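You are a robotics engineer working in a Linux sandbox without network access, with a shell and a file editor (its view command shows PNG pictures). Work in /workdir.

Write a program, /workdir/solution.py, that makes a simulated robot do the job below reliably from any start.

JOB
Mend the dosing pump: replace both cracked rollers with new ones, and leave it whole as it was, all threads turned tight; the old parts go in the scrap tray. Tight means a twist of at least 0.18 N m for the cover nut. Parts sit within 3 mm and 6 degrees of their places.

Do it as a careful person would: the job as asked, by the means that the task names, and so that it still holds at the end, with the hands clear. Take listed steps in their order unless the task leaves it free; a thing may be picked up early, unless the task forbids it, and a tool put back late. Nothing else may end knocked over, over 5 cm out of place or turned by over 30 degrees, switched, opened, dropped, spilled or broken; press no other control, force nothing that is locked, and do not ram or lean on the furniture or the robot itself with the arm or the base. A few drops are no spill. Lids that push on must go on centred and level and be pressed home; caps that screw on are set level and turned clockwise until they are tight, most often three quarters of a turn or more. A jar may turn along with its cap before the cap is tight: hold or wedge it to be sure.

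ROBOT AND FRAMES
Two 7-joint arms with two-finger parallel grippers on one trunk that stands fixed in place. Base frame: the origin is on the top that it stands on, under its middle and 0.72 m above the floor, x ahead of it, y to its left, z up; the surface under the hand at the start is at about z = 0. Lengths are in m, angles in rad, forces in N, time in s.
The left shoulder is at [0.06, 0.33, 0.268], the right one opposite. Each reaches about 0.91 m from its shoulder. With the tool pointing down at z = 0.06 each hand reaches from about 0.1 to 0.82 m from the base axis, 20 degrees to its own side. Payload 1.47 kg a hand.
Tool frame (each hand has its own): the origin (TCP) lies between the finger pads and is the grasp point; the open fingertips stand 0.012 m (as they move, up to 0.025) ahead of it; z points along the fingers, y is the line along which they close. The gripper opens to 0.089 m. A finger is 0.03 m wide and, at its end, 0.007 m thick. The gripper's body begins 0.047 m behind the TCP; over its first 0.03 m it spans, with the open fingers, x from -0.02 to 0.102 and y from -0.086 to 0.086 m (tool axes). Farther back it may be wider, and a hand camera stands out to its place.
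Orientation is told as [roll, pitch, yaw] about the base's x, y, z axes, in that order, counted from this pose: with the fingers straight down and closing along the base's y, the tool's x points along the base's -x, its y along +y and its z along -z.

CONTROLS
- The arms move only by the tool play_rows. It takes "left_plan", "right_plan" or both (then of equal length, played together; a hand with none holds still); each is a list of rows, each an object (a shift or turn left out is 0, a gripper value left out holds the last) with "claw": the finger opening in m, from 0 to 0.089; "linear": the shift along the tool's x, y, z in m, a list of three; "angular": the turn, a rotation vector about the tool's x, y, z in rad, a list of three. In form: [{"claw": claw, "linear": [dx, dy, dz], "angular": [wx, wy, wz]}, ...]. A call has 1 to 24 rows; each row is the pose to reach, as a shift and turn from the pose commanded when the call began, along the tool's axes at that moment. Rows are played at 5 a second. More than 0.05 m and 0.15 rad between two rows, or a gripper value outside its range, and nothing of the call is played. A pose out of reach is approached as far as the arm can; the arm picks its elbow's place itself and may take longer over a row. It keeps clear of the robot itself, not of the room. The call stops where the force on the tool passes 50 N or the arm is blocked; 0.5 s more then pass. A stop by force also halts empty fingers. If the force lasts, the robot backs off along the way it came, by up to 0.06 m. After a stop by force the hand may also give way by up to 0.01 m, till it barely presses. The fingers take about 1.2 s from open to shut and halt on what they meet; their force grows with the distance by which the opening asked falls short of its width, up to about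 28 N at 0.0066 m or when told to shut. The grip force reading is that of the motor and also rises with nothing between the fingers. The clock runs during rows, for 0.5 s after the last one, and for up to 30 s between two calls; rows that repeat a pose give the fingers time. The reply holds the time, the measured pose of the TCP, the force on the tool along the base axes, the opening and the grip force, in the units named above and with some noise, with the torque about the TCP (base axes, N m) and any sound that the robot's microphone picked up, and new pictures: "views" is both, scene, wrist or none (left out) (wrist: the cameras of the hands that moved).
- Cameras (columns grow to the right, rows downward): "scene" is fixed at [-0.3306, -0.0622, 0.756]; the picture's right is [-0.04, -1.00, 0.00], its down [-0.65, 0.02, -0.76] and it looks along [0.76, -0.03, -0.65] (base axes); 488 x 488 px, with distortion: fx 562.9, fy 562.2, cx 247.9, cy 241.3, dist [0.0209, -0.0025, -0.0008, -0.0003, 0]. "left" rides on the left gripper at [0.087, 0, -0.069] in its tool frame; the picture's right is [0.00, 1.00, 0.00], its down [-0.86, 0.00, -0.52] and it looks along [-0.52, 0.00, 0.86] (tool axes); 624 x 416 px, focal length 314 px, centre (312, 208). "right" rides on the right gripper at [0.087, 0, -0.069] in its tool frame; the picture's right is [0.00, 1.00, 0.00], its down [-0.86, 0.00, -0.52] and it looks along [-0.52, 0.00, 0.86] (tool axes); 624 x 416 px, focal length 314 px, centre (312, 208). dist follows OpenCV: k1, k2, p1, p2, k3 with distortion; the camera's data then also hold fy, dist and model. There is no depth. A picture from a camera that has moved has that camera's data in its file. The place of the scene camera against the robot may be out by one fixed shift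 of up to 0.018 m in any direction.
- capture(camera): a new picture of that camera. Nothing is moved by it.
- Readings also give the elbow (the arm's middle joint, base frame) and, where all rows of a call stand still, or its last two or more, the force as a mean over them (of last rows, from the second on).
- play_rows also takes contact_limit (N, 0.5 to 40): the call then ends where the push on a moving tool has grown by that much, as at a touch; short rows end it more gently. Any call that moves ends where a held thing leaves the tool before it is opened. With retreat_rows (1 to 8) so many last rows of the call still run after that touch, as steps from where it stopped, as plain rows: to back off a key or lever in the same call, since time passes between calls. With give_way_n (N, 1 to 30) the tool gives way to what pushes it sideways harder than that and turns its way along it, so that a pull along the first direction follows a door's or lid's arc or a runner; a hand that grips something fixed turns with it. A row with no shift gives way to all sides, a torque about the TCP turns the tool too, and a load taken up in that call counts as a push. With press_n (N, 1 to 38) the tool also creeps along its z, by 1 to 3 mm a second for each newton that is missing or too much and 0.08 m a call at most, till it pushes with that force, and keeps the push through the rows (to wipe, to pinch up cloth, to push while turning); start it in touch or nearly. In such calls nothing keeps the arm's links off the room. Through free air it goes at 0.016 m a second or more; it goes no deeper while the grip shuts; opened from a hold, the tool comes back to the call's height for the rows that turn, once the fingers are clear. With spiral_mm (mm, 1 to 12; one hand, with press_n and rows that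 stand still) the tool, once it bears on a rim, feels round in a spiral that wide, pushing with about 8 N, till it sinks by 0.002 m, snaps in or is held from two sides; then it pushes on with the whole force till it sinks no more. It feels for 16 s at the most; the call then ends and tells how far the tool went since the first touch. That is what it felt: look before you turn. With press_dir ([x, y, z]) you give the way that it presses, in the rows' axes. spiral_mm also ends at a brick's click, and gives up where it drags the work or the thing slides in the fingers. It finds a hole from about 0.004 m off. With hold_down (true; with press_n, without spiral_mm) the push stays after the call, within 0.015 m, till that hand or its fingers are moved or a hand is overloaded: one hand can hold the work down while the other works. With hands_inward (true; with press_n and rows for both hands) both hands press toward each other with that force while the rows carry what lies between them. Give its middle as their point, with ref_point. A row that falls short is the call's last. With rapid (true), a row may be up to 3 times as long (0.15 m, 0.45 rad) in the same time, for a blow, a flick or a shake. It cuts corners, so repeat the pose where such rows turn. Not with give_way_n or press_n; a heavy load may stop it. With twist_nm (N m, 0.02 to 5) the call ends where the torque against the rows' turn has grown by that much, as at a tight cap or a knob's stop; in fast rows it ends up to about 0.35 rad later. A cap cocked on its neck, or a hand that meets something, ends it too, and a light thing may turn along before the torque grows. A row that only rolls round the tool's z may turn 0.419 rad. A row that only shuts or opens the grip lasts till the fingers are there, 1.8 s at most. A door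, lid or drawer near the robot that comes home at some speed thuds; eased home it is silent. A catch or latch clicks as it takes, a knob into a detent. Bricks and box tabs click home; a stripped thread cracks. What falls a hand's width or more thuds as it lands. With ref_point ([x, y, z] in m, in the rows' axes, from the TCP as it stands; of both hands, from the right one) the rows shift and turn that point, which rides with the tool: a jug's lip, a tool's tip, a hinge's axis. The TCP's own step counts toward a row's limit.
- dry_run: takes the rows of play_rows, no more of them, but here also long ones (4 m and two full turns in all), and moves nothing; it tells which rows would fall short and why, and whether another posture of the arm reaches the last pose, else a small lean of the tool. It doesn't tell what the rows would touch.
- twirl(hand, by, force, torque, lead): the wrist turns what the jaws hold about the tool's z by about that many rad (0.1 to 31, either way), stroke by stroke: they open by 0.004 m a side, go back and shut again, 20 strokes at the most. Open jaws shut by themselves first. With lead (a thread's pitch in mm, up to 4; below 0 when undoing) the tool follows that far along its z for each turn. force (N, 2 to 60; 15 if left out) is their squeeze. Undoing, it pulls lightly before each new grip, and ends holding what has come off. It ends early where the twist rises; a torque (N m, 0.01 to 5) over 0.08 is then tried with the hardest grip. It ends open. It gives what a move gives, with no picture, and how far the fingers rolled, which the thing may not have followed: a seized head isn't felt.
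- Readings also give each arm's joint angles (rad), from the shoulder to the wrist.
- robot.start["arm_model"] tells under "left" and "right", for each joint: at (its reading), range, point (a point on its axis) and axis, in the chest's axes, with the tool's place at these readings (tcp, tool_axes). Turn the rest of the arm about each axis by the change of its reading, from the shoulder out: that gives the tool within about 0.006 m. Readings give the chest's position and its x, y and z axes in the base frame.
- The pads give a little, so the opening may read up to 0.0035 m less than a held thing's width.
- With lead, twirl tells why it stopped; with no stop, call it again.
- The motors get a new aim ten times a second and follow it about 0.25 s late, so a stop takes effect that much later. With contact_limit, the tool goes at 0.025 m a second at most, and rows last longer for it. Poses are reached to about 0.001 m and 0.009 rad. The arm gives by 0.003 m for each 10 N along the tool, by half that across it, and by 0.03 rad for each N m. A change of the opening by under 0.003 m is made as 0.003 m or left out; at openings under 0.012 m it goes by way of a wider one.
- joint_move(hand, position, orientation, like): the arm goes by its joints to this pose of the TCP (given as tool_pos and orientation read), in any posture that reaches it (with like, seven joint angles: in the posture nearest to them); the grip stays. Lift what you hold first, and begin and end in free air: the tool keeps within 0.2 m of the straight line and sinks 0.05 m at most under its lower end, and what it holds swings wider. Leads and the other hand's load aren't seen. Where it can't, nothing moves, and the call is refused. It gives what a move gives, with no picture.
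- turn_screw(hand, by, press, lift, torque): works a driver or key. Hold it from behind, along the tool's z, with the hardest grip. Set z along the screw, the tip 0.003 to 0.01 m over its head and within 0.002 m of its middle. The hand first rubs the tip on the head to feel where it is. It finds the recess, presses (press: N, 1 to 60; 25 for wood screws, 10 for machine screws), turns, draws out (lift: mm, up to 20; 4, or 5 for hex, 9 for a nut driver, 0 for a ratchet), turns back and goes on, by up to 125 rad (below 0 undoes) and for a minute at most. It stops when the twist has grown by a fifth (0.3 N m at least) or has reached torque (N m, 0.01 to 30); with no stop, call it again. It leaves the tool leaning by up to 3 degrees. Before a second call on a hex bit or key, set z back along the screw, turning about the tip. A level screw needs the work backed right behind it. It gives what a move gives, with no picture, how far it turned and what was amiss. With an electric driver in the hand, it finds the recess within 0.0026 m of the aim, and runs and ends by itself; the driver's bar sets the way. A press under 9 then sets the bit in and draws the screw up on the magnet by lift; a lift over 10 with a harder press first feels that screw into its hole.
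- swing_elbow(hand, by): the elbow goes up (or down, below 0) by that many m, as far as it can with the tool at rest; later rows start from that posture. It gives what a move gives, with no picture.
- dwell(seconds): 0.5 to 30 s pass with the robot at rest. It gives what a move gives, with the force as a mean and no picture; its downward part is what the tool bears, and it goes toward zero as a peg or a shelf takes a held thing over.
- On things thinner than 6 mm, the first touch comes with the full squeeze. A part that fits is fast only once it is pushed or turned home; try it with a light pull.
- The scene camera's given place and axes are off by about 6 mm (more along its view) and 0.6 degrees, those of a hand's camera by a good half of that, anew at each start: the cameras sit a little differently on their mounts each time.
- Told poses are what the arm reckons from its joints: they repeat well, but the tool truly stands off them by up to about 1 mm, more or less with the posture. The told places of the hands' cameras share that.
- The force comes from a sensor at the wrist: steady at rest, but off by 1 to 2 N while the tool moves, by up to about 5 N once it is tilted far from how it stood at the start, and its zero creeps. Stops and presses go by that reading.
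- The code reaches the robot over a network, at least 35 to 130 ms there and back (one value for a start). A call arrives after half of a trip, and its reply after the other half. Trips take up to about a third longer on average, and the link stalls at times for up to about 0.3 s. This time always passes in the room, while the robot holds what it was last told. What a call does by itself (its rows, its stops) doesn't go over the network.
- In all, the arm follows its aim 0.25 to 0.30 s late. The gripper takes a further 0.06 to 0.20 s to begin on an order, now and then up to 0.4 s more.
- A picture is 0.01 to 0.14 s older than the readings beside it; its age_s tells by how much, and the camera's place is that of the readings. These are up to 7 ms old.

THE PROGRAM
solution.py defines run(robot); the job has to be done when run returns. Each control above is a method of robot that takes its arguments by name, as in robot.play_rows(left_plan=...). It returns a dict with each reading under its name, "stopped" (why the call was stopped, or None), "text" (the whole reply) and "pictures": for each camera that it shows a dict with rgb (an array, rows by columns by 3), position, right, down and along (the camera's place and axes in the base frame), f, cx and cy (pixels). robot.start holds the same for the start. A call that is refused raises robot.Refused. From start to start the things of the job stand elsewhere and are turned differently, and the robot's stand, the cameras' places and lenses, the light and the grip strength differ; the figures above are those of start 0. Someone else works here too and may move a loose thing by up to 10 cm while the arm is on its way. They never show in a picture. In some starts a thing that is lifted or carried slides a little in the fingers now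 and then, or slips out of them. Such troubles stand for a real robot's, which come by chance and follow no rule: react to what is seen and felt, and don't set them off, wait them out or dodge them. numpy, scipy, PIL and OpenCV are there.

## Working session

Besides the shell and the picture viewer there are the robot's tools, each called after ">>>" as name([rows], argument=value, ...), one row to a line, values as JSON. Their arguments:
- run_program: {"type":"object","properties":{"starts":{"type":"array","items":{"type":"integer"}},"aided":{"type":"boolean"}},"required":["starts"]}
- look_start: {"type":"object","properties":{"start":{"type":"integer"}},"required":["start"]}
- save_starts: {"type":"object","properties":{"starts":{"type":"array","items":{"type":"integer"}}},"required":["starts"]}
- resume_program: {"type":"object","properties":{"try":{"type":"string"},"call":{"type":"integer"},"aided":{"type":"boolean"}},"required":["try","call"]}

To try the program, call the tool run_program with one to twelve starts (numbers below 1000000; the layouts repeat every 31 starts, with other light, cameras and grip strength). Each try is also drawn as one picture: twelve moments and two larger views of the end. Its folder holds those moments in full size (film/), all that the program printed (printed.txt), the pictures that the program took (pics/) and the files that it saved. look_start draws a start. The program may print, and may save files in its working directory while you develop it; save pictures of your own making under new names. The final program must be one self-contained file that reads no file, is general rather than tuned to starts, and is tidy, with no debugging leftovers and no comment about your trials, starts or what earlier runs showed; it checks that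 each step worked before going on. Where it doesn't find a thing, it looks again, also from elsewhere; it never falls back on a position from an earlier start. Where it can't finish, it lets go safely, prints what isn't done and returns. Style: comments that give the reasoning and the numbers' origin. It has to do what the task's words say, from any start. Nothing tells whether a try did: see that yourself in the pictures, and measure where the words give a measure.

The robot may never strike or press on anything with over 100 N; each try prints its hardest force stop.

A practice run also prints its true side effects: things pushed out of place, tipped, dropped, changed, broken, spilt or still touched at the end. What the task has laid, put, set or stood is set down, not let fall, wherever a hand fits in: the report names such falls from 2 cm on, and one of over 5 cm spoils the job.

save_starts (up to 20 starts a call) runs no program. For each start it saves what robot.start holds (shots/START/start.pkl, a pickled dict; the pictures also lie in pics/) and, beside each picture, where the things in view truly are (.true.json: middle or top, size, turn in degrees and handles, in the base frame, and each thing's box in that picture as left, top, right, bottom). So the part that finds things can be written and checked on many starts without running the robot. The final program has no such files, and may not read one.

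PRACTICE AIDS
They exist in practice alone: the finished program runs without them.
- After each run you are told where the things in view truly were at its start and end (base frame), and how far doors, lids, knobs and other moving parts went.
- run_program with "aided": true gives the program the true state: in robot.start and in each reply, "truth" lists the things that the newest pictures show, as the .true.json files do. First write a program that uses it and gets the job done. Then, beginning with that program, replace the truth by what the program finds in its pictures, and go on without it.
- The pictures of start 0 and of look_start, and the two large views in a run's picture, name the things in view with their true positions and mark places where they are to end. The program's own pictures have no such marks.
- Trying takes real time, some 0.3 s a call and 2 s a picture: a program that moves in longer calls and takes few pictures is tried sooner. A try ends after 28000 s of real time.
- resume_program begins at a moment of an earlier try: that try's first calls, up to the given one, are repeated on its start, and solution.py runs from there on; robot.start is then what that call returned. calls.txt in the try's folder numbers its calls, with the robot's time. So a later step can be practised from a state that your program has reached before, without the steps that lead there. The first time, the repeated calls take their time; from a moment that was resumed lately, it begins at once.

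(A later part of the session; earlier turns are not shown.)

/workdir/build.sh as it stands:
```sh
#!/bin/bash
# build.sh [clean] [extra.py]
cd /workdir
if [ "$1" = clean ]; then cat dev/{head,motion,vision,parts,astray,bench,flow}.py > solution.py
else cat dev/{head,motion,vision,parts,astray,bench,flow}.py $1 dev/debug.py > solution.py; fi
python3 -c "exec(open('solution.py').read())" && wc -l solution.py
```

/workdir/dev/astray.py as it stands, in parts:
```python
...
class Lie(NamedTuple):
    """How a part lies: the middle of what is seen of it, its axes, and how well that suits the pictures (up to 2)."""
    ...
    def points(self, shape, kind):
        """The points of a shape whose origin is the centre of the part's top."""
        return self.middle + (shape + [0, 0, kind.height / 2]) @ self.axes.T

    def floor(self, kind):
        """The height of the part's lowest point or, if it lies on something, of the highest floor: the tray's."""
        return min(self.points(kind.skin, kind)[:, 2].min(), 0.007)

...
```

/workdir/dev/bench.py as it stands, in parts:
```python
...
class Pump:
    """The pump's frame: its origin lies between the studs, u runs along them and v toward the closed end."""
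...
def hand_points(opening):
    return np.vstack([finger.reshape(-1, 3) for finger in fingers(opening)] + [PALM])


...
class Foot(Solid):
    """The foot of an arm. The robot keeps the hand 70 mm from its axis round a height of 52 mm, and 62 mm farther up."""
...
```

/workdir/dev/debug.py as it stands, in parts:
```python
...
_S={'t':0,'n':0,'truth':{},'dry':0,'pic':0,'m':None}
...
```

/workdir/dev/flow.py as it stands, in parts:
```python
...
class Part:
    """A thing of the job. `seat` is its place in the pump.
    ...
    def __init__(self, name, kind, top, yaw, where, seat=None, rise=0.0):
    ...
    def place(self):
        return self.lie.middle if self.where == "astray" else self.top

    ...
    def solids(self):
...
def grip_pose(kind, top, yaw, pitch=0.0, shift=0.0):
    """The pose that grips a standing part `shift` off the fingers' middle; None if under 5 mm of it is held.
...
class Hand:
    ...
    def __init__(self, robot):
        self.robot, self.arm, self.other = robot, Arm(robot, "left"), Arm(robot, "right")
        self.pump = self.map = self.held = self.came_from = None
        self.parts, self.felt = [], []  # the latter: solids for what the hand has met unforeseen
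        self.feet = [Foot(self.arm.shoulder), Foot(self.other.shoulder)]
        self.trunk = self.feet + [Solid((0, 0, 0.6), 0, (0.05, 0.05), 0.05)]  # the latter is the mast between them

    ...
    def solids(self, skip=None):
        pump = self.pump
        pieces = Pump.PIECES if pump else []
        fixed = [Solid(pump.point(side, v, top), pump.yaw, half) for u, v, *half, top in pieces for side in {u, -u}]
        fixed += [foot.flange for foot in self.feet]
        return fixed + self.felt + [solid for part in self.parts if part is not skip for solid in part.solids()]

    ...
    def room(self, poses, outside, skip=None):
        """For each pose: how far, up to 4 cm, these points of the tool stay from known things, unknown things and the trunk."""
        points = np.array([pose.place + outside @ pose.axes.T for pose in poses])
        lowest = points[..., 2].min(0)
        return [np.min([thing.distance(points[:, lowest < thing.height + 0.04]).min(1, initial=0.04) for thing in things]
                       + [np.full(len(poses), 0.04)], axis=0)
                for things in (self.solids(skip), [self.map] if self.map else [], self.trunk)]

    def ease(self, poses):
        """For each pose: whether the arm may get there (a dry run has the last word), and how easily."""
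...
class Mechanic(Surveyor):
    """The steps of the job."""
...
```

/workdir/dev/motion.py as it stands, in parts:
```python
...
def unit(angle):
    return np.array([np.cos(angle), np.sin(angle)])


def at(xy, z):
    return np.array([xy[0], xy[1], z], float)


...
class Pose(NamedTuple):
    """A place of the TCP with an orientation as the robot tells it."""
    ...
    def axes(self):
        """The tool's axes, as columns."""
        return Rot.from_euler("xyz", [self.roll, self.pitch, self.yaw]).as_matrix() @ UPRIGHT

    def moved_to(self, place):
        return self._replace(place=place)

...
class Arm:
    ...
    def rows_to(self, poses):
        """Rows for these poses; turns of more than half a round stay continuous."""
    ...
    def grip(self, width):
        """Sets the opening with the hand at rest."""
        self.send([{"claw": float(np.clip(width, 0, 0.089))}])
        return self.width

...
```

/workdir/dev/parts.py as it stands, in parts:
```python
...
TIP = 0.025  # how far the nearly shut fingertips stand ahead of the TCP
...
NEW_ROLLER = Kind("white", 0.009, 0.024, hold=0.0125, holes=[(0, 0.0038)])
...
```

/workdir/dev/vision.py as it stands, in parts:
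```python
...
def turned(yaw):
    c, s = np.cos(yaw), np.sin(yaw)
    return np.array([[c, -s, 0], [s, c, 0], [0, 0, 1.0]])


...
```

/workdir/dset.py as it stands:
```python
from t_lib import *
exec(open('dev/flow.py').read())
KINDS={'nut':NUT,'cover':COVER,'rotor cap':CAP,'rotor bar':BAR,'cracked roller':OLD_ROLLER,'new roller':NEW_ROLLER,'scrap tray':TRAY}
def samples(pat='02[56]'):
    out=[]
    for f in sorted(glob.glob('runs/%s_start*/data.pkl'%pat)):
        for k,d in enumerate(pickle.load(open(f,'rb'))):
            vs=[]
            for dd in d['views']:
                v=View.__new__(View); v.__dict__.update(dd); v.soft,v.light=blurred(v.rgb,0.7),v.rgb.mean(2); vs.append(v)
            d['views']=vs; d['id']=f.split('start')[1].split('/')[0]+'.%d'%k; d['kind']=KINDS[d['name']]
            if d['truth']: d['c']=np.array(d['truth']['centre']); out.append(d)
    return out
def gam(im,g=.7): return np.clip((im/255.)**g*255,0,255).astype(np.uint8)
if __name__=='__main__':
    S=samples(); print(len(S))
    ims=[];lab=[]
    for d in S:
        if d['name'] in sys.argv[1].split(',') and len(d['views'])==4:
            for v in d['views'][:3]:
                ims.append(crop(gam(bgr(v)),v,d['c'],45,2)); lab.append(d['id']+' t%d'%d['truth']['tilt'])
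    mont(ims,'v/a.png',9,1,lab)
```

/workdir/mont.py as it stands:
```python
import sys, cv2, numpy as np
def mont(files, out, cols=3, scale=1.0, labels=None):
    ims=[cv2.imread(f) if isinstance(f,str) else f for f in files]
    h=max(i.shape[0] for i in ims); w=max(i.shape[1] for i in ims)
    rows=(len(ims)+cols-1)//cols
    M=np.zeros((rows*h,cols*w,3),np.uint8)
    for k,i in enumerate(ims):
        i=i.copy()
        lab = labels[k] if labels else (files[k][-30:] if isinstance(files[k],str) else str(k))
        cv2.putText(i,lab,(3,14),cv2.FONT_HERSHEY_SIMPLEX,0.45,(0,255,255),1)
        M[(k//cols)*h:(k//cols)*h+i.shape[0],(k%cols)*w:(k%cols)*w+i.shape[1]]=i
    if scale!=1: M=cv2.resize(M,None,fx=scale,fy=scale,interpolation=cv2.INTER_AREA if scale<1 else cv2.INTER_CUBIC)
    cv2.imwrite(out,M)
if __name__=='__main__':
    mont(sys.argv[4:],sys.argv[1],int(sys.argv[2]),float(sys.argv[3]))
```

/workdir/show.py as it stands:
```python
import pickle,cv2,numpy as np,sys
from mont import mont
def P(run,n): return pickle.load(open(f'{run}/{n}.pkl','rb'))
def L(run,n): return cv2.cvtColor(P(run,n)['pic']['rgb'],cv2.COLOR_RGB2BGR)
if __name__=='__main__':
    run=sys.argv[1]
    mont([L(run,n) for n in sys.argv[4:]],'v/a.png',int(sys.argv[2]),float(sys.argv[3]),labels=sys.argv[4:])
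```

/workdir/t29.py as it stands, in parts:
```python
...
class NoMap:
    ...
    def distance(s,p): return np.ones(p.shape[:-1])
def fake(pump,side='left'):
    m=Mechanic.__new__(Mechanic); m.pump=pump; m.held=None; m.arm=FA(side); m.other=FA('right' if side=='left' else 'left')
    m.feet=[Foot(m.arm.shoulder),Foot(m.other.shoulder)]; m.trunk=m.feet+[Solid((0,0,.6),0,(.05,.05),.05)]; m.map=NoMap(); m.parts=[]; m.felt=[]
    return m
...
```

```bash
cd /workdir && cat t29.py; cat dev/e9.py; cat t_lib.py; grep -n "dry" runs/037_start207/log.txt | sed -n 20,50p | cut -c1-220
```

```text
from dset import *
import time
class FA(Arm):
    def __init__(s,side): s.side=side; s.sign=1 if side=='left' else -1; s.shoulder=np.array([.06,.33*s.sign])
class NoMap:
    height=0
    def distance(s,p): return np.ones(p.shape[:-1])
def fake(pump,side='left'):
    m=Mechanic.__new__(Mechanic); m.pump=pump; m.held=None; m.arm=FA(side); m.other=FA('right' if side=='left' else 'left')
    m.feet=[Foot(m.arm.shoulder),Foot(m.other.shoulder)]; m.trunk=m.feet+[Solid((0,0,.6),0,(.05,.05),.05)]; m.map=NoMap(); m.parts=[]; m.felt=[]
    return m
def test(m,part):
    for (width,choices),play in product(any_grips(part.kind,part.lie),(0.008,0.045)):
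        t=time.time(); o=min(width+play,.089); R=m.tight_grips(part,[p for p,_ in choices],width,o)
        print(width,o,len(R),'%.0fs'%(time.time()-t))
        for p,g in list(zip(R,m.margins(part,R,width,o) if R else []))[:4]: print('   m%.1f y%.0f p%.2f r%.2f'%(g*1000,np.degrees(p.yaw)%360,p.pitch,p.roll),np.round((part.lie.middle-p.place)@p.axes*1000,1))
if __name__=='__main__':
  m=fake(Pump((0.162,-0.15),-np.pi/2))
  part=Part('new roller',NEW_ROLLER,(0.076,-0.254,0.027),0,'astray'); part.lie=Lie(part.top-[0,0,.012],turned(0.3)); m.parts=[part]
  test(m,part)
  m=fake(Pump((0.26,-0.15),-np.pi/2)); m.parts=[part,Part('new roller',NEW_ROLLER,m.pump.point(-.0205,.01,.077),0,'pump')]
  part.lie=Lie(m.pump.point(.008,-.025,.063),np.eye(3)); test(m,part)
  m=fake(Pump((0.26,-0.15),-np.pi/2)); part=Part('bar',BAR,(0.105,-0.272,0.01),0,'astray'); m.parts=[part]
  part.lie=Lie(part.top-[0,0,.005],turned(float(sys.argv[1]))); test(m,part)
class NoMap:
    height=0
    in_clutter=None
    def distance(s,p): return np.ones(p.shape[:-1])
    def look_up(s,i,p): return 0
def run(robot):
    m=Mechanic.__new__(Mechanic); _S['m']=m
    robot.start.setdefault('arm_model',{s:{'point':[[0.06,0.33*k,0]]} for s,k in (('left',1),('right',-1))})
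    Mechanic.__init__(m,robot); arm=m.arm
    m.pump=Pump((0.1616,-0.1495),-1.57); m.map=NoMap(); arm.mount=np.array([0.0023, 0.0006, 0.002, -0.0007, 0.0005, 0.0001]); arm.gains=np.array([0.98, 1.007, 1.012],np.float32)
    part=Part('new roller',NEW_ROLLER,(0.075,-0.254,0.027),0,'bench',m.pump.point(.0205,.01,.077),0.041)
    m.parts=[part,Part('cover',COVER,(.29,.035,.077),np.radians(165),'bench'),Part('nut',NUT,(.295,-.15,.021),0,'bench')]
    def dist(self,points):
        z=points[...,2]
        return np.hypot(self.beside(points)+self.RADIUS,np.maximum(0.052-z,0))-0.070+np.clip((z-0.07)*0.5,0,0.012)
    tg=Mechanic.tight_grips
    def tg2(self,p,ps,w,o):
        R=tg(self,p,ps,w,o)
        for q,g in zip(R[:12],self.margins(p,R[:12],w,o) if R else []):
            H=hand_points(o); W=q.place+H@q.axes.T; r=np.linalg.norm(W[:,:2]-[.06,-.33],axis=1); hi=H[:,2]<-.04
            print('m%.1f y%.0f p%.2f r%.2f'%(g*1000,np.degrees(q.yaw)%360,q.pitch,q.roll),np.round((p.lie.middle-q.place)@q.axes*1000,1),'palm r %.0f'%(r[hi].min()*1000))
        return R
    Mechanic.tight_grips=tg2
    m.prise_out(part)
    m.look(); m.pump_x=0
    arm.follow([arm.aimed.at_height(0.15)]); m.look()
GUARD_N,GUARD_S=200,500
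import sys,pickle,os,glob,json
import numpy as np
src=''.join(open(f'dev/{n}.py').read() for n in ['head','motion','vision','parts','astray','bench'] if os.path.exists(f'dev/{n}.py'))
exec(src)
from show import P
from mont import mont
def bgr(v): return cv2.cvtColor(np.clip(v.rgb,0,255).astype(np.uint8),cv2.COLOR_RGB2BGR)
def draw(im,v,pts,col=(0,255,255)):
    h=cv2.convexHull((v.project(pts)*16).astype(np.int32)); cv2.polylines(im,[h],True,col,1,cv2.LINE_AA,4)
def load_pic(f):
    d=json.load(open(f[:-4]+'.json')); d['rgb']=cv2.cvtColor(cv2.imread(f),cv2.COLOR_BGR2RGB); return d
def run_meta(run):
    L=open('runs/%s/log.txt'%run).read().split('\n')
    l=[x for x in L if 'measure_pump ->' in x][0]
    t=eval(l.split('->')[1].replace('np.float64',''))
    return Pump(np.array(t[0])/1000,t[1]),np.array(t[5]),np.array(t[7],np.float32),t[8]
def run_views(run):
    """all captures of a run as {log call number: View}; v.tag = step in the log"""
    pump,mount,gains,side=run_meta(run)
    L=[];tag=''
    for x in open('runs/%s/log.txt'%run):
        if '   pic {' in x: L.append((int(x[1:].split()[0]),json.loads(x.split('pic ')[1]),tag))
        elif x.startswith('[') and x.split('] ')[1][0]!=' ': tag=x.split('] ')[1].strip()
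    fs=[f for f in sorted(glob.glob('runs/%s/pics/*.png'%run),key=lambda f:int(f.split('/')[-1].split('_')[0])) if '/000_' not in f]
    assert len(fs)==len(L),(len(fs),len(L))
    out={}
    for f,(n,l,tag) in zip(fs,L):
        ax=Pose(None,*l['o'][::-1]).axes; d=load_pic(f); own=side in f
        v=View(d,gains if own else white_balance(d),mount*own,[np.array(l['p'])+b@ax.T for b in finger_bodies(l['w'])]); v.pos,v.tool,v.w,v.tag,v.own,v.yaw=np.array(l['p']),ax,l['w'],tag,own,l['o'][2]; out[n]=v
    return pump,out
def crop(im,v,p,half=70,k=3):
    c=v.project(np.array(p)).round().astype(int); im=cv2.copyMakeBorder(im,half,half,half,half,0); c=np.clip(c,0,[623,415])
    return cv2.resize(im[c[1]:c[1]+2*half,c[0]:c[0]+2*half],None,fx=k,fy=k,interpolation=cv2.INTER_CUBIC)
180:[251 463s]   dry 7 : row 7 (row 7: the arm would meet the robot's body; short by 0.011 m and 0.0 rad; no clear posture reaches the last pose from here; it does with the tool turned by
181:[252 463s]   dry 8 : row 8 (row 8: the arm would meet the robot's body; short by 0.014 m and 0.0 rad; no clear posture reaches the last pose from here; it does with the tool turned by
182:[253 463s]   dry 8 : row 8 (row 8: the arm would meet the robot's body; short by 0.021 m and 0.0 rad; no clear posture reaches the last pose from here)
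183:[254 463s]   dry 7 : row 7 (row 7: the arm would meet the robot's body; short by 0.006 m and 0.0 rad; no clear posture reaches the last pose from here; it does with the tool turned by
184:[255 463s]   dry 9 : row 9 (row 9: the arm would meet the robot's body; short by 0.01 m and 0.0 rad; no clear posture reaches the last pose from here)
185:[256 463s]   dry 8 : row 8 (row 8: the arm would meet the robot's body; short by 0.022 m and 0.0 rad; no clear posture reaches the last pose from here; it does with the tool turned by
186:[257 463s]   dry 8 : row 8 (row 8: the arm would meet the robot's body; short by 0.014 m and 0.0 rad; no clear posture reaches the last pose from here; it does with the tool turned by
187:[258 463s]   dry 13 : row 13 (row 13: the arm would meet the robot's body; short by 0.014 m and 0.0 rad; no clear posture reaches the last pose from here; it does with the tool turned 
188:[259 463s]   dry 20 : row 20 (row 20: the arm would meet the robot's body; short by 0.014 m and 0.0 rad; no clear posture reaches the last pose from here; it does with the tool turned 
189:[260 463s]   dry 16 : row 16 (row 16: the arm would meet the robot's body; short by 0.014 m and 0.0 rad; no clear posture reaches the last pose from here; it does with the tool turned 
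190:[261 463s]   dry 20 : row 20 (row 20: the arm would meet the robot's body; short by 0.014 m and 0.0 rad; no clear posture reaches the last pose from here; it does with the tool turned 
191:[262 463s]   dry 20 : row 20 (row 20: the arm would meet the robot's body; short by 0.014 m and 0.0 rad; no clear posture reaches the last pose from here; it does with the tool turned 
192:[263 463s]   dry 7 : row 7 (row 7: the arm would meet the robot's body; short by 0.011 m and 0.0 rad; no clear posture reaches the last pose from here; it does with the tool turned by
193:[264 463s]   dry 13 : row 13 (row 13: the arm would meet the robot's body; short by 0.011 m and 0.0 rad; no clear posture reaches the last pose from here; it does with the tool turned 
194:[265 463s]   dry 20 : row 20 (row 20: the arm would meet the robot's body; short by 0.011 m and 0.0 rad; no clear posture reaches the last pose from here; it does with the tool turned 
195:[266 463s]   dry 16 : row 16 (row 16: the arm would meet the robot's body; short by 0.011 m and 0.0 rad; no clear posture reaches the last pose from here; it does with the tool turned 
196:[267 463s]   dry 20 : row 20 (row 20: the arm would meet the robot's body; short by 0.011 m and 0.0 rad; no clear posture reaches the last pose from here; it does with the tool turned 
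197:[268 463s]   dry 20 : row 20 (row 20: the arm would meet the robot's body; short by 0.011 m and 0.0 rad; no clear posture reaches the last pose from here; it does with the tool turned 
198:[269 463s]   dry 8 : row 8 (row 8: the arm would meet the robot's body; short by 0.014 m and 0.0 rad; no clear posture reaches the last pose from here; it does with the tool turned by
199:[270 463s]   dry 13 : row 13 (row 13: the arm would meet the robot's body; short by 0.014 m and 0.0 rad; no clear posture reaches the last pose from here; it does with the tool turned 
200:[271 463s]   dry 19 : row 19 (row 19: the arm would meet the robot's body; short by 0.014 m and 0.0 rad; no clear posture reaches the last pose from here; it does with the tool turned 
201:[272 463s]   dry 16 : row 16 (row 16: the arm would meet the robot's body; short by 0.014 m and 0.0 rad; no clear posture reaches the last pose from here; it does with the tool turned 
202:[273 463s]   dry 19 : row 19 (row 19: the arm would meet the robot's body; short by 0.014 m and 0.0 rad; no clear posture reaches the last pose from here; it does with the tool turned 
203:[274 463s]   dry 20 : row 20 (row 20: the arm would meet the robot's body; short by 0.014 m and 0.0 rad; no clear posture reaches the last pose from here; it does with the tool turned 
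242:[291 539s]   dry 7 : row 7 (row 7: the arm would meet the robot's body; short by 0.014 m and 0.0 rad; no clear posture reaches the last pose from here)
243:[292 539s]   dry 7 : row 7 (row 7: the arm would meet the robot's body; short by 0.014 m and 0.0 rad; no clear posture reaches the last pose from here)
244:[293 539s]   dry 13 : row 13 (row 13: the arm would meet the robot's body; short by 0.014 m and 0.0 rad; no clear posture reaches the last pose from here)
245:[294 539s]   dry 20 : row 20 (row 20: the arm would meet the robot's body; short by 0.014 m and 0.0 rad; no clear posture reaches the last pose from here)
246:[295 539s]   dry 20 : row 20 (row 20: the arm would meet the robot's body; short by 0.014 m and 0.0 rad; no clear posture reaches the last pose from here)
247:[296 539s]   dry 23 : row 23 (row 23: the arm would meet the robot's body; short by 0.014 m and 0.0 rad; no clear posture reaches the last pose from here)
250:[300 573s]   dry 8 : row 8 (row 8: the arm would meet the robot's body; short by 0.017 m and 0.0 rad; no clear posture reaches the last pose from here)
```

View /workdir/runs/037_start238/film.png

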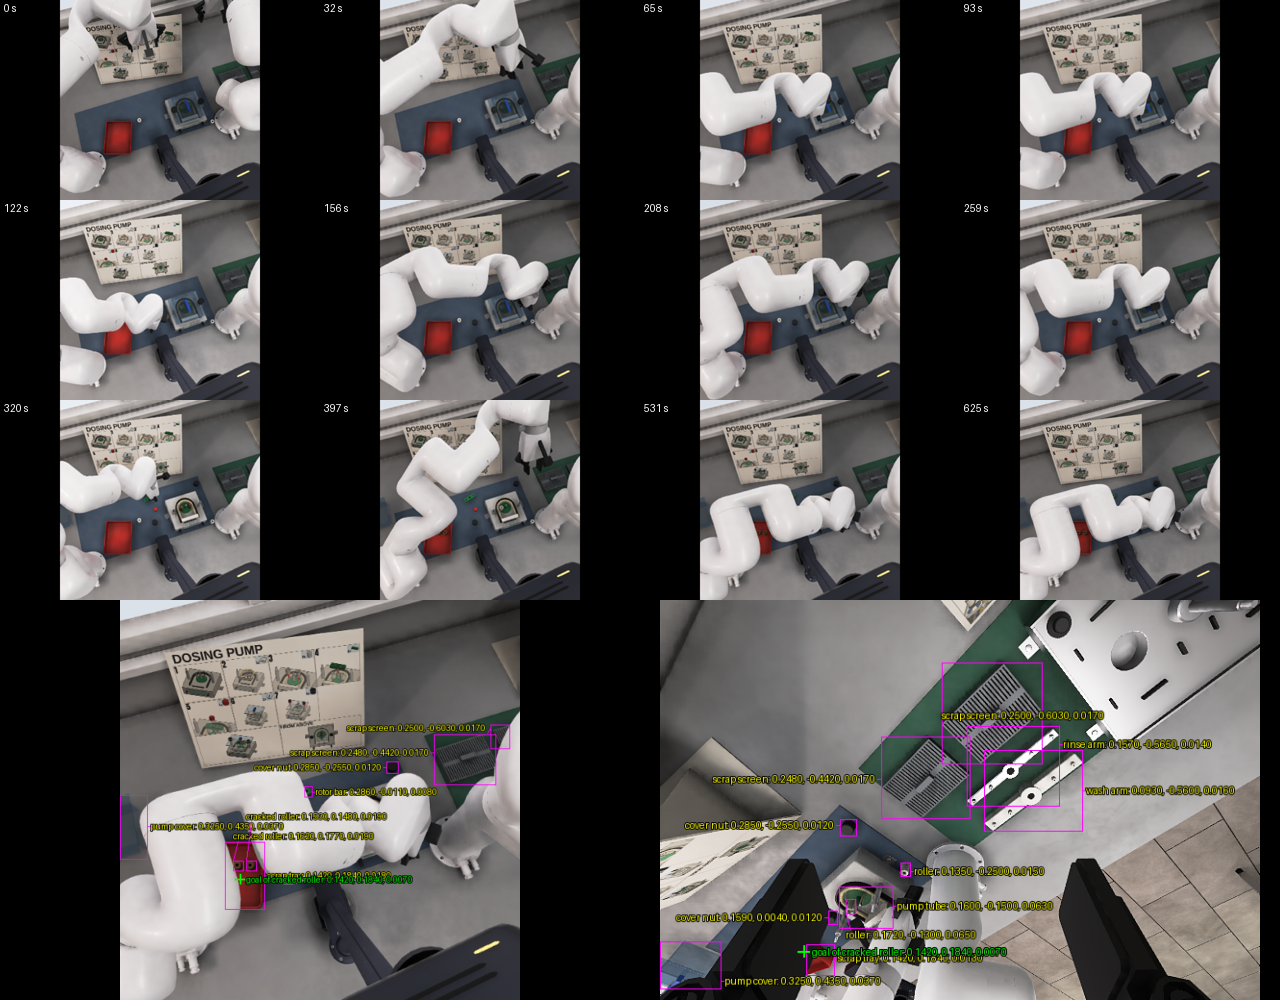

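```bash
cd /workdir && cat > t33.py <<'E'
from t29 import *
m=fake(Pump((0.162,-0.15),-np.pi/2))
part=Part('new roller',NEW_ROLLER,(0.076,-0.254,0.027),0,'bench'); m.parts=[part]
# margin of regular grips as the roller is moved
leans = [(0.0, 0.0)] + [(pitch, shift) for pitch in (-0.35, -0.55, 0.5, 0.9) for shift in (0.0, -0.007, 0.007)]
for x,y in [(.076,-.254),(.09,-.254),(.10,-.256),(.11,-.256),(.12,-.26),(.13,-.26),(.06,-.25),(.05,-.245),(.04,-.24),(.03,-.235),(.02,-.23)]:
    part.top=np.array([x,y,.027])
    poses=[grip_pose(NEW_ROLLER, part.top, yaw, pitch, shift) for yaw in np.radians(range(0, 360, 10)) for pitch, shift in leans]
    poses=[p for p in poses if p]
    k,u,t=m.room(poses,hand_points(.026),part); ok,sc=m.ease(poses)
    g=np.where(ok,np.minimum(k,t),-1); b=np.argsort(-g)[:3]
    print(x,y,[(round(g[i]*1000,1),round(np.degrees(poses[i].yaw)),poses[i].pitch) for i in b])
E
python3 t33.py
```

```text
0.076 -0.254 [(np.float64(-2.0), 240, -0.35), (np.float64(-2.9), 230, -0.35), (np.float64(-4.1), 300, -0.55)]
0.09 -0.254 [(np.float64(-4.0), 270, -0.35), (np.float64(-4.0), 240, -0.35), (np.float64(-5.5), 260, -0.35)]
0.1 -0.256 [(np.float64(-3.9), 240, -0.35), (np.float64(-4.1), 250, -0.35), (np.float64(-4.5), 250, -0.35)]
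0.11 -0.256 [(np.float64(-3.7), 250, -0.35), (np.float64(-3.9), 340, 0.9), (np.float64(-4.1), 240, -0.35)]
0.12 -0.26 [(np.float64(-2.1), 260, -0.35), (np.float64(-2.6), 260, -0.35), (np.float64(-2.7), 160, -0.55)]
0.13 -0.26 [(np.float64(-2.1), 160, -0.55), (np.float64(-2.2), 180, -0.35), (np.float64(-2.4), 100, 0.5)]
0.06 -0.25 [(np.float64(1.7), 290, -0.35), (np.float64(1.3), 300, -0.55), (np.float64(0.6), 290, -0.55)]
0.05 -0.245 [(np.float64(7.5), 300, -0.55), (np.float64(6.7), 310, -0.55), (np.float64(6.2), 300, -0.35)]
0.04 -0.24 [(np.float64(14.7), 300, -0.55), (np.float64(14.4), 310, -0.55), (np.float64(14.4), 300, -0.35)]
0.03 -0.235 [(np.float64(22.8), 310, -0.55), (np.float64(21.5), 300, -0.35), (np.float64(20.2), 310, -0.35)]
0.02 -0.23 [(np.float64(31.6), 310, -0.55), (np.float64(29.4), 310, -0.35), (np.float64(28.6), 320, -0.55)]
```

```bash
cd /workdir && cat > t34.py <<'E'
from t29 import *
def search(m,part,L,opening=0.0):
    hand=hand_points(opening); tips=hand[hand[:,2]>TIP-0.018]
    body=part.lie.points(part.kind.skin,part.kind); floor=part.lie.floor(part.kind)
    out=[]
    for a in np.radians(range(0,360,15)):
        d=at(unit(a),0)
        way=[min(s.distance(body+d*l).min() for s in m.solids(part)) for l in np.linspace(0,L,5)]
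        if min(way)<min(way[0],0.001)-0.001: continue
        C=[]
        for q in range(4):
            for dy in (-.25,0,.25):
              for pitch in np.arange(-.6,1.01,.15):
                for roll in np.arange(-.5,.51,.125):
                  p=Pose(np.zeros(3),a+q*np.pi/2+dy,pitch,roll); H=hand@p.axes.T; H=H-at(TIP*p.axes[:2,2],0); 
                  z=floor+0.002-H[:,2].min(); H[:,2]+=z
                  low=H[H[:,2]<body[:,2].max()]
                  lead=(low@d).max(); back=((body-part.lie.middle)@d).min()
                  for side in (-.006,0,.006):
                    tip=at(part.lie.middle,0)+d*(back-lead-0.003)+side*at(unit(a+np.pi/2),0)
                    C.append((p.moved_to(tip-at(TIP*p.axes[:2,2],0)+[0,0,z]),q,dy,side))
        P=[c[0] for c in C]; ok,sc=m.ease(P); g=np.where(ok,1,-1.)
        for l in (L+0.003,0,L/2):
            idx=np.where(g>0)[0]
            if not len(idx): break
            k,u,t=m.room([P[i].moved_to(P[i].place+d*l) for i in idx],hand,part); g[idx]=np.minimum(g[idx],np.minimum(k,t-0.003))
        b=np.argsort(-g)[:2]
        print(round(np.degrees(a)),'part gap %.1f'%(way[-1]*1000),[('%.1f'%(g[i]*1000),C[i][1:],round(np.degrees(P[i].yaw)),round(P[i].pitch,2),round(P[i].roll,2)) for i in b])
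m=fake(Pump((0.162,-0.15),-np.pi/2))
part=Part('new roller',NEW_ROLLER,(0.076,-0.254,0.027),0,'astray'); part.lie=Lie(part.top-[0,0,.012],turned(0.3)); m.parts=[part]
search(m,part,float(sys.argv[1]))
E
timeout 550 python3 t34.py 0.03
```

```text
0 part gap 16.9 [('2.3', (2, 0, 0.006), 180, np.float64(0.75), np.float64(0.5)), ('1.0', (2, 0, 0.006), 180, np.float64(0.9), np.float64(0.5))]
15 part gap 10.2 [('-0.2', (3, -0.25, 0), 271, np.float64(-0.45), np.float64(0.5)), ('-0.2', (3, 0, 0.006), 285, np.float64(-0.6), np.float64(0.38))]
30 part gap 3.0 [('-0.1', (0, 0, 0.006), 30, np.float64(0.15), np.float64(-0.5)), ('-0.1', (2, 0, 0.006), 210, np.float64(-0.15), np.float64(0.5))]
90 part gap 3.0 [('-3.5', (2, 0, -0.006), 270, np.float64(-0.15), np.float64(-0.5)), ('-4.2', (2, 0, -0.006), 270, np.float64(-0.45), np.float64(0.12))]
105 part gap 8.1 [('-3.2', (1, 0, 0), 195, np.float64(-0.15), np.float64(0.5)), ('-3.2', (3, 0, 0), 375, np.float64(0.15), np.float64(-0.5))]
120 part gap 12.6 [('-3.0', (1, 0, -0.006), 210, np.float64(-0.15), np.float64(0.38)), ('-3.0', (3, 0, -0.006), 390, np.float64(0.15), np.float64(-0.38))]
135 part gap 19.6 [('-1.3', (3, 0, -0.006), 405, np.float64(0.15), np.float64(-0.5)), ('-2.0', (1, -0.25, -0.006), 211, np.float64(-0.15), np.float64(0.38))]
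150 part gap 19.6 [('-0.2', (3, -0.25, -0.006), 406, np.float64(0.15), np.float64(-0.5)), ('-0.7', (1, 0, -0.006), 240, np.float64(-0.15), np.float64(0.5))]
165 part gap 12.8 [('-0.7', (1, 0.25, -0.006), 269, np.float64(-0.45), np.float64(0.38)), ('-0.8', (0, 0, 0), 165, np.float64(0.75), np.float64(0.38))]
180 part gap 5.3 [('-0.0', (0, 0, 0), 180, np.float64(0.75), np.float64(0.5)), ('-0.1', (0, -0.25, 0), 166, np.float64(0.9), np.float64(0.38))]
330 part gap 2.1 [('-0.1', (2, 0, -0.006), 510, np.float64(-0.6), np.float64(0.25)), ('-0.8', (2, -0.25, 0.006), 496, np.float64(0.9), np.float64(0.0))]
345 part gap 9.7 [('0.3', (2, 0.25, 0.006), 539, np.float64(0.9), np.float64(0.5)), ('-0.1', (2, 0, 0), 525, np.float64(0.75), np.float64(0.38))]
```

```bash
cd /workdir && cat > t35.py <<'E'
from t29 import *
m=fake(Pump((0.162,-0.15),-np.pi/2))
part=Part('new roller',NEW_ROLLER,(0.076,-0.254,0.027),0,'astray'); part.lie=Lie(part.top-[0,0,.012],turned(0.3)); m.parts=[part]
d=np.random.default_rng(1); out=[]
t=time.time()
while time.time()-t<200:
    P=[]
    for _ in range(3000):
        p=Pose(None,d.uniform(0,2*np.pi),d.uniform(-.8,1.0),d.uniform(-.25,.25))
        if p.axes[1,2]>0.05: continue
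        depth=d.uniform(0.005,0.018); sh=d.uniform(-.012,.012); sy=d.uniform(-.002,.002)
        P.append(p.moved_to(part.top-[0,0,depth]-p.axes@[sh,sy,TIP]))
    H=hand_points(.026)
    k,u,tr=m.room(P,H[::7],part); P=[p for p,a,b in zip(P,k,tr) if a>0 and b>-0.008]
    if not P: continue
    k,u,tr=m.room(P,H,part); ok,_=m.ease(P)
    for p,a,b,o in zip(P,k,tr,ok):
        if a>0.0005 and b>-0.008 and o and (p.place[2]+H@p.axes[2]).min()>0.004: out.append([*p.place,p.yaw,p.pitch,p.roll,a,b])
out=np.array(out); np.save('cand.npy',out); print(out.shape)
o=out[np.argsort(-np.minimum(out[:,6],out[:,7]))]
np.set_printoptions(suppress=True,linewidth=150)
print(np.round(o[:25]*[1000,1000,1000,57.3,1,1,1000,1000],2))
print(np.histogram(np.degrees(out[:,3]),bins=range(0,361,15))[0])
E
timeout 550 python3 t35.py; sed -n 240,252p runs/037_start207/calls.txt | cut -c1-200
```

```text
(186, 8)
[[  85.14 -240.06   35.92  234.7    -0.36    0.05    1.      1.57]
 [  83.35 -236.71   40.58  228.45   -0.27    0.2     0.99    2.68]
 [  81.79 -238.38   40.69  230.25   -0.36    0.19    1.55   -0.12]
 [  80.66 -238.35   40.9   227.36   -0.18    0.24    2.2    -0.51]
 [  86.05 -240.3    42.27  243.21   -0.32   -0.13    0.97   -0.81]
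 [  81.59 -239.25   40.61  226.66   -0.21    0.22    2.12   -1.22]
 [  85.96 -238.76   35.66  233.38   -0.3     0.07    0.65   -1.51]
 [  72.38 -244.63   43.34  261.51   -0.4     0.19    0.78   -1.52]
 [  82.78 -239.32   42.12  226.45   -0.3     0.25    1.04   -1.52]
 [  83.34 -240.73   38.54  232.21   -0.3     0.15    0.51   -1.55]
 [  84.16 -241.35   36.23  236.86   -0.34    0.02    2.16   -1.58]
 [  81.29 -239.4    42.34  224.72   -0.22    0.24    1.42   -1.89]
 [  82.71 -238.79   42.49  220.38   -0.17    0.24    1.57   -1.95]
 [  72.06 -245.22   38.17  255.13   -0.36    0.18    1.12   -2.11]
 [  80.73 -242.91   36.98  232.67   -0.37    0.09    1.67   -2.27]
 [  71.9  -244.97   43.49  256.82   -0.41    0.2     0.94   -2.28]
 [  80.6  -240.47   41.83  226.26   -0.22    0.22    2.53   -2.37]
 [  79.05 -239.62   42.33  228.04   -0.19    0.22    3.58   -2.47]
 [  81.73 -239.96   43.63  228.6    -0.21    0.22    4.34   -2.6 ]
 [  71.49 -248.1    38.49  259.46   -0.41    0.22    2.35   -2.62]
 [  71.35 -246.72   37.67  253.97   -0.37    0.24    2.74   -2.76]
 [  71.3  -247.57   38.99  261.72   -0.4     0.24    1.22   -2.78]
 [  82.95 -243.28   40.95  232.77   -0.37    0.1     1.27   -2.81]
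 [  82.98 -244.7    41.62  236.44   -0.38   -0.02    0.57   -2.97]
 [  70.84 -248.02   37.08  265.3    -0.42    0.17    0.71   -3.19]]
[ 0  0  3  0  0  0  0  0  0  3  0  0  0  0 13 39 24 81  4  4 13  2  0  0]
240 425.8 s dry_run
241 425.9 s dry_run
242 426.0 s dry_run
243 426.1 s dry_run
244 426.2 s dry_run
245 426.4 s dry_run
246 426.6 s dry_run
247 456.6 s dry_run
248 461.4 s play_rows
249 462.8 s play_rows
250 462.8 s dry_run
251 462.9 s dry_run
252 462.9 s dry_run
```

```bash
cd /workdir && cat > dev/e11.py <<'E'
def run(robot):
    import pickle
    m=Mechanic.__new__(Mechanic); _S['m']=m
    robot.start.setdefault('arm_model',{s:{'point':[[0.06,0.33*k,0]]} for s,k in (('left',1),('right',-1))})
    Mechanic.__init__(m,robot); arm=m.arm
    d=np.random.default_rng(0); out=[]; foot=m.feet[1]
    for opening in (0.024,0.0,0.06,0.089):
        arm.grip(opening); H=hand_points(arm.width)
        for n in range(130):
            p=Pose(None,np.radians(d.uniform(195,320)),d.uniform(-.7,-.1),d.uniform(-.3,.3))
            side=d.uniform(0,opening/2)*(opening>0.03)
            tip=np.array([.076,-.254,d.uniform(.008,.03)])+[d.uniform(-.01,.01),0,0]
            p=p.moved_to(tip-p.axes@[0,side,TIP])
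            # slide sideways toward the foot
            away=np.array([0.2,0.98,0]); s=np.arange(0.06,-0.03,-0.0005)
            g=np.array([foot.distance(p.place+k*away+H@p.axes.T).min() for k in s]); s0=s[np.argmax(g<0)]
            start,end=p.moved_to(p.place+(s0+0.012)*away),p.moved_to(p.place+(s0-0.010)*away)
            poses=[start.moved_to(start.place+[0.02,0.05,0.1]),start,end]
            t=robot.dry_run(left_plan=arm.rows_to(poses))['text']
            out.append((arm.width,start,end,t))
    pickle.dump([(w,tuple(a),tuple(b),t) for w,a,b,t in out],open('keep.pkl','wb'))
GUARD_N,GUARD_S=700,800
E
./build.sh dev/e11.py
```

```text
2175 solution.py
```

>>> resume_program(try="037_start207", call=248, aided=true)

```text
start 207: the program ran to its end; ended at 519 s after 524 calls; force stops 0; side effects: none; picture: runs/038_start207/film.png
truly, at the start (base frame, m): pump tube middle [0.16, -0.15, 0.063], turned -90.0 degrees; roller middle [0.19, 0.07, 0.015], turned -36.0 degrees; rotor bar middle [0.172, -0.15, 0.082], turned -90.0 degrees; pump cover middle [0.162, -0.15, 0.088], turned -90.0 degrees; rotor cap middle [0.172, -0.15, 0.094], turned -90.0 degrees; cover nut middle [0.162, -0.088, 0.118], turned -90.0 degrees; cover nut middle [0.162, -0.212, 0.118], turned -90.0 degrees; cracked roller middle [0.172, -0.129, 0.065], turned -90.0 degrees; cracked roller middle [0.172, -0.171, 0.065], turned -90.0 degrees; scrap top [0.142, 0.184, 0.007], turned 72.0 degrees; leaflet middle [0.495, -0.02, 0.133], turned -100.0 degrees
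truly, at the end (base frame, m): pump tube middle [0.16, -0.15, 0.063], turned -90.0 degrees; roller middle [0.076, -0.254, 0.015], turned -103.0 degrees; roller middle [0.172, -0.129, 0.065], turned -42.0 degrees; pump cover middle [0.325, 0.436, 0.037], turned 0.0 degrees; cracked roller middle [0.163, 0.178, 0.019], turned -102.0 degrees; cracked roller middle [0.153, 0.149, 0.019], turned -120.0 degrees; scrap top [0.142, 0.184, 0.007], turned 72.0 degrees; scrap screen middle [0.248, -0.442, 0.017], turned 1.0 degrees; wash arm middle [0.093, -0.56, 0.016], turned -90.0 degrees; rinse arm middle [0.157, -0.565, 0.014], turned -90.0 degrees; scrap tray middle [0.142, 0.184, 0.018], turned 72.0 degrees; scrap screen middle [0.25, -0.603, 0.017], turned -1.0 degrees; leaflet middle [0.495, -0.02, 0.133], turned -100.0 degrees

calls 524 dry 520 robot 507 s wall 153 s
```

```bash
cd /workdir && cat > t36.py <<'E'
from t29 import *
import pickle,collections
D=pickle.load(open('runs/038_start207/keep.pkl','rb')); foot=Foot((.06,-.33))
print(collections.Counter(re.sub(r'[\d.]+ (m|rad)','#',t)[:150] for *_,t in D).most_common(12))
rows=[]
for w,a,b,t in D:
    a,b=Pose(*a),Pose(*b); mm=re.search(r'fall short: row 3 \(row 3: the arm would meet the robot.s body; short by ([\d.]+) m',t)
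    if not mm: continue
    s=float(mm.group(1)); p=b.moved_to(b.place+s*np.array([.2,.98,0])); H=hand_points(w); W=p.place+H@p.axes.T; g=foot.distance(W); k=g.argmin()
    rows.append((w,np.degrees(p.yaw),p.pitch,p.roll,g[k]*1000,*(H[k]*1000),W[k,2]*1000))
rows=np.array(rows); np.set_printoptions(suppress=True,linewidth=150)
for w in np.unique(rows[:,0].round(2)):
    r=rows[rows[:,0].round(2)==w]; print(w,len(r),np.percentile(r[:,4],[0,10,50,90,100]).round(1))
r=rows[rows[:,0].round(2)==0.02]; print(r[np.argsort(r[:,4])][::2].round(2))
E
python3 t36.py
```

```text
[("left hand would fall short: row 3 (row 3: the arm would meet the robot's body; short by # and #; no clear posture reaches the last pose from here)", 251), ("left hand would fall short: row 3 (row 3: the arm would meet the robot's body; short by # and #; no clear posture reaches the last pose from here; it ", 92), ("left hand would fall short: row 1, 2, 3 (row 1: the arm would meet the robot's body; short by # and #; no clear posture reaches the last pose from her", 89), ("left hand would fall short: row 2, 3 (row 2: the arm would meet the robot's body; short by # and #; no clear posture reaches the last pose from here)", 65), ("left hand would fall short: row 2, 3 (row 2: the arm would meet the robot's body; short by # and #; no clear posture reaches the last pose from here; ", 16), ('every row is in reach', 3), ('left hand would fall short: row 3 (row 3: the arm would meet the other arm; short by # and #; no clear posture reaches the last pose from here; it doe', 2), ('left hand would fall short: row 1, 2, 3 (row 1: joint 7 at its end (1 is at the shoulder); short by # and #; no clear posture reaches the last pose fr', 1), ('left hand would fall short: row 2, 3 (row 2: joint 7 at its end (1 is at the shoulder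); short by # and #; no clear posture reaches the last pose from ', 1)]
0.0 88 [-4.7 -3.   0.4  6.1 10.5]
0.03 77 [-3.5 -3.   0.8  4.5 11.3]
0.06 96 [-4.1 -2.2  0.8  6.2 11.6]
0.09 82 [-5.  -2.3  0.9  4.6  9.7]
[]
```

```bash
cd /workdir && cat >> t36.py <<'E'
print(np.unique(rows[:,0]))
r=rows[rows[:,0].round(2)==0.03]; print(r[np.argsort(r[:,4])].round(2))
E
python3 t36.py | tail -80
```

```text
0.09 82 [-5.  -2.3  0.9  4.6  9.7]
[]
[0.     0.0256 0.0596 0.0884]
[[  0.03 219.94  -0.13  -0.08  -3.49 -59.    19.   -81.   132.94]
 [  0.03 217.83  -0.23  -0.14  -3.48 -59.    19.   -81.   135.4 ]
 [  0.03 244.44  -0.15   0.04  -3.34 -59.    19.   -81.   126.68]
 [  0.03 199.3   -0.11   0.19  -3.26 -13.    64.8  -41.   104.68]
 [  0.03 246.83  -0.26   0.13  -3.2  -59.    19.   -81.   129.61]
 [  0.03 249.96  -0.24   0.    -3.11 -59.     6.33 -81.   131.37]
 [  0.03 282.02  -0.5   -0.19  -3.08 -15.   -20.8   25.    26.74]
 [  0.03 250.05  -0.13  -0.    -3.04 -59.     6.33 -81.   134.27]
 [  0.03 267.05  -0.22  -0.1   -3.02 -59.   -19.   -81.   141.72]
 [  0.03 205.5   -0.2    0.17  -2.84 -13.    64.8  -41.   104.48]
 [  0.03 230.11  -0.26   0.04  -2.49 -59.    19.   -81.   136.17]
 [  0.03 258.25  -0.21  -0.17  -2.43 -59.    -6.33 -81.   135.67]
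 [  0.03 278.99  -0.24  -0.23  -2.32 -59.   -19.   -81.   135.68]
 [  0.03 301.44  -0.17  -0.25  -2.31 -15.44 -27.42   1.    46.72]
 [  0.03 248.5   -0.19  -0.25  -2.27 -59.    -6.33 -81.   142.39]
 [  0.03 293.66  -0.37  -0.17  -2.23 -15.44 -27.42   1.    40.14]
 [  0.03 276.89  -0.15  -0.26  -2.08 -59.   -19.   -81.   131.4 ]
 [  0.03 224.04  -0.25   0.09  -2.03 -59.    19.   -81.   128.35]
 [  0.03 229.22  -0.14  -0.28  -1.99 -59.    19.   -81.   116.87]
 [  0.03 245.81  -0.15  -0.27  -1.99 -59.    -6.33 -81.   128.72]
 [  0.03 269.29  -0.5   -0.07  -1.97 -15.   -17.6   25.    21.16]
 [  0.03 269.05  -0.58   0.07  -1.91 -15.   -12.8   25.    17.92]
 [  0.03 281.06  -0.47  -0.22  -1.9  -15.   -20.8   25.    30.34]
 [  0.03 225.91  -0.24   0.15  -0.47 -59.    19.   -81.   129.49]
 [  0.03 256.11  -0.11   0.17  -0.35 -59.    19.   -81.   127.64]
 [  0.03 219.78  -0.32   0.17  -0.34 -15.44  27.42   1.    43.99]
 [  0.03 263.22  -0.33   0.07  -0.28 -59.    -6.33 -81.   139.28]
 [  0.03 295.24  -0.15  -0.14  -0.27 -16.71 -36.45 -20.    69.3 ]
 [  0.03 209.41  -0.3   -0.3   -0.23 -59.    19.   -81.   126.22]
 [  0.03 244.27  -0.1    0.25  -0.09 -59.    19.   -81.   133.93]
 [  0.03 261.4   -0.2   -0.01  -0.04 -59.     6.33 -81.   129.06]
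 [  0.03 266.34  -0.64  -0.07   0.49 -15.   -12.8   25.    28.14]
 [  0.03 270.83  -0.26   0.03   0.5  -59.    -6.33 -81.   143.43]
 [  0.03 204.2   -0.66   0.22   0.55 -15.    20.8   25.    31.71]
 [  0.03 206.59  -0.35  -0.18   0.61 -59.    19.   -81.   133.75]
 [  0.03 210.24  -0.65   0.02   0.61 -15.    20.8   25.    35.22]
 [  0.03 212.07  -0.51   0.13   0.67 -15.    21.51  22.    27.89]
 [  0.03 209.87  -0.44   0.07   0.71 -15.    23.15  15.    40.58]
 [  0.03 205.47  -0.51   0.26   0.76 -15.    20.8   25.    39.59]
 [  0.03 218.83  -0.18   0.04   0.78 -59.    19.   -81.   143.36]
 [  0.03 210.55  -0.33  -0.14   0.84 -59.    19.   -81.   127.83]
 [  0.03 264.78  -0.47   0.07   0.86 -15.   -12.8   25.    21.4 ]
 [  0.03 237.01  -0.61  -0.03   0.88 -15.    20.8   25.    21.16]
 [  0.03 213.6   -0.12   0.23   0.89 -16.29  33.15 -13.    64.8 ]
 [  0.03 274.62  -0.54  -0.28   0.92 -15.   -20.8   25.    38.44]
 [  0.03 212.98  -0.25   0.1    1.41 -16.5   42.05 -27.    69.34]
 [  0.03 217.15  -0.47  -0.26   1.44 -59.    19.   -81.   123.51]
 [  0.03 217.87  -0.12   0.18   1.48 -16.29  33.15 -13.    70.9 ]
 [  0.03 212.88  -0.69  -0.04   1.55 -15.    20.8   25.    30.44]
 [  0.03 240.29  -0.45   0.02   1.59 -15.    20.8   25.    23.94]
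 [  0.03 216.64  -0.35   0.28   1.6  -15.    20.8   25.    40.  ]
 [  0.03 213.65  -0.65   0.14   1.63 -15.    20.8   25.    38.99]
 [  0.03 288.05  -0.19  -0.22   1.64 -15.   -23.15  15.    43.36]
 [  0.03 238.04  -0.44   0.28   1.7  -15.    20.8   25.    25.3 ]
 [  0.03 205.59  -0.35   0.14   1.82 -15.44  27.42   1.    52.2 ]
 [  0.03 261.04  -0.56   0.17   1.84 -15.   -12.8   25.    26.93]
 [  0.03 214.18  -0.56  -0.03   1.87 -15.    21.51  22.    32.36]
 [  0.03 245.57  -0.58  -0.25   3.09 -15.    17.6   25.    19.23]
 [  0.03 253.73  -0.5    0.14   3.32 -15.    12.8   25.    23.91]
 [  0.03 206.85  -0.7   -0.11   3.59 -15.    23.15  15.    29.19]
 [  0.03 260.77  -0.42  -0.17   3.6  -15.    12.8   22.    17.48]
 [  0.03 214.04  -0.58  -0.04   3.62 -15.    23.15  15.    28.08]
 [  0.03 234.53  -0.47  -0.     3.63 -15.    20.8   25.    32.88]
 [  0.03 233.31  -0.56   0.09   3.66 -15.    20.8   25.    36.54]
 [  0.03 223.64  -0.28   0.12   3.74 -15.    20.8   25.    35.91]
 [  0.03 195.77  -0.27   0.11   4.14 -13.    64.8  -41.    96.47]
 [  0.03 241.83  -0.42  -0.17   4.24 -15.    23.15  15.    24.39]
 [  0.03 200.06  -0.26   0.07   4.29 -13.    64.8  -41.    95.09]
 [  0.03 242.61  -0.55  -0.12   4.5  -15.    20.8   25.    34.88]
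 [  0.03 259.98  -0.44  -0.28   4.61 -15.    12.8   25.    32.09]
 [  0.03 196.24  -0.48  -0.25   4.65 -13.    64.8  -41.    62.32]
 [  0.03 232.46  -0.45  -0.28   5.31 -15.    21.51  22.    26.41]
 [  0.03 240.12  -0.35   0.02   6.42 -59.    19.   -81.   142.18]
 [  0.03 247.97  -0.35  -0.23   6.51 -59.    -6.33 -81.   141.61]
 [  0.03 203.43  -0.24   0.19   7.5  -16.71  36.45 -20.    68.11]
 [  0.03 196.51  -0.41  -0.19   9.18 -14.75  53.42 -34.    77.49]
 [  0.03 310.93  -0.12  -0.29  11.28 -13.   -64.8  -41.   112.38]]
```

```bash
cd /workdir && cat > t37.py <<'E'
from t29 import *
import pickle,collections
import matplotlib; matplotlib.use('Agg'); import matplotlib.pyplot as plt
D=pickle.load(open('runs/038_start207/keep.pkl','rb')); foot=Foot((.06,-.33))
S=[];rows=[]
for w,a,b,t in D:
    a,b=Pose(*a),Pose(*b); mm=re.search(r'fall short: row 3 \(row 3: the arm would meet the robot.s body; short by ([\d.]+) m',t)
    if not mm: continue
    s=float(mm.group(1)); S.append(s); p=b.moved_to(b.place+s*np.array([.2,.98,0])); H=hand_points(w); W=p.place+H@p.axes.T; g=foot.distance(W); k=g.argmin()
    rows.append((w,np.degrees(np.arctan2(W[k,1]+.33,W[k,0]-.06)),W[k,2]*1000,g[k]*1000,H[k,2]*1000,np.hypot(W[k,1]+.33,W[k,0]-.06)*1000))
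print(collections.Counter(S)); r=np.array(rows)
f,ax=plt.subplots(1,3,figsize=(16,6))
c=ax[0].scatter(r[:,1],r[:,2],c=r[:,3],cmap='jet'); plt.colorbar(c); ax[0].set_xlabel('az'); ax[0].set_ylabel('z')
c=ax[1].scatter(r[:,4],r[:,3],c=r[:,1],cmap='jet'); plt.colorbar(c); ax[1].set_xlabel('tool z')
c=ax[2].scatter(r[:,5],r[:,2],c=r[:,1],cmap='jet'); plt.colorbar(c); ax[2].set_xlabel('r')
plt.savefig('v/keep.png',dpi=80)
E
python3 t37.py
```

```text
Traceback (most recent call last):
  File "/workdir/t37.py", line 3, in <module>
    import matplotlib; matplotlib.use('Agg'); import matplotlib.pyplot as plt
    ^^^^^^^^^^^^^^^^^
ModuleNotFoundError: No module named 'matplotlib'
```

View /workdir/v/keep.png

```text
The path /workdir/v/keep.png does not exist. Please provide a valid path.
```

```bash
cd /workdir && sed -i '/matplotlib/d; /plt/d; /^c=ax/d' t37.py && cat >> t37.py <<'E'
np.set_printoptions(suppress=True,linewidth=170)
for nm,sel in (('finger',r[:,4]>-26),('knuckle',(r[:,4]<=-26)&(r[:,4]>-60)),('bracket',r[:,4]<=-60)):
    q=r[sel]; print(nm,len(q))
    for lo in range(20,150,10):
        u=q[(q[:,1]>=lo)&(q[:,1]<lo+10)]
        if len(u): print('  az',lo,len(u),np.percentile(u[:,3],[0,25,50,75,100]).round(1),'z',np.percentile(u[:,2],[0,50,100]).round())
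E
python3 t37.py
```

```text
Counter({0.011: 68, 0.01: 53, 0.008: 50, 0.014: 39, 0.012: 39, 0.007: 26, 0.015: 19, 0.018: 14, 0.017: 9, 0.019: 7, 0.006: 6, 0.021: 5, 0.022: 3, 0.013: 2, 0.016: 1, 0.005: 1, 0.004: 1})
finger 205
  az 40 7 [0.7 2.3 3.4 6.4 6.6] z [20. 37. 65.]
  az 50 21 [-1.9  0.5  3.4  6.3  9.7] z [18. 43. 71.]
  az 60 70 [-3.1  0.8  1.7  3.8 11.6] z [14. 33. 71.]
  az 70 61 [-3.1  0.6  0.9  1.7  8.3] z [16. 31. 68.]
  az 80 30 [-4.7 -1.5 -0.1  0.8  4.7] z [19. 29. 69.]
  az 90 6 [-3.1 -2.  -1.9 -0.   0.9] z [18. 28. 38.]
  az 100 6 [2.8 3.4 5.1 6.2 6.3] z [17. 25. 33.]
  az 110 3 [2.1 2.5 2.9 4.8 6.6] z [34. 39. 47.]
  az 120 1 [8.3 8.3 8.3 8.3 8.3] z [33. 33. 33.]
knuckle 35
  az 30 4 [-1.7 -0.6  2.2  5.   5.9] z [61. 63. 64.]
  az 40 14 [-5.  -1.5  1.6  5.1  9.2] z [56. 73. 96.]
  az 50 11 [-2.9 -2.5 -0.2  1.   9.6] z [ 65.  72. 104.]
  az 60 5 [-3.3 -2.3  6.5  7.4  7.5] z [ 69.  76. 105.]
  az 80 1 [11.3 11.3 11.3 11.3 11.3] z [112. 112. 112.]
bracket 103
  az 40 2 [0.4 0.4 0.4 0.4 0.5] z [121. 128. 135.]
  az 50 11 [-2.3 -2.  -1.9  0.7  7.1] z [117. 127. 136.]
  az 60 23 [-4.3 -3.2 -2.2  0.7  6.5] z [114. 135. 213.]
  az 70 28 [-4.3 -3.1 -2.3 -0.4  4.6] z [123. 132. 148.]
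  az 80 27 [-3.5 -2.3 -0.5  0.6 10.5] z [125. 132. 144.]
  az 90 12 [-0.4  0.3  0.5  0.7  3.3] z [128. 135. 144.]
```

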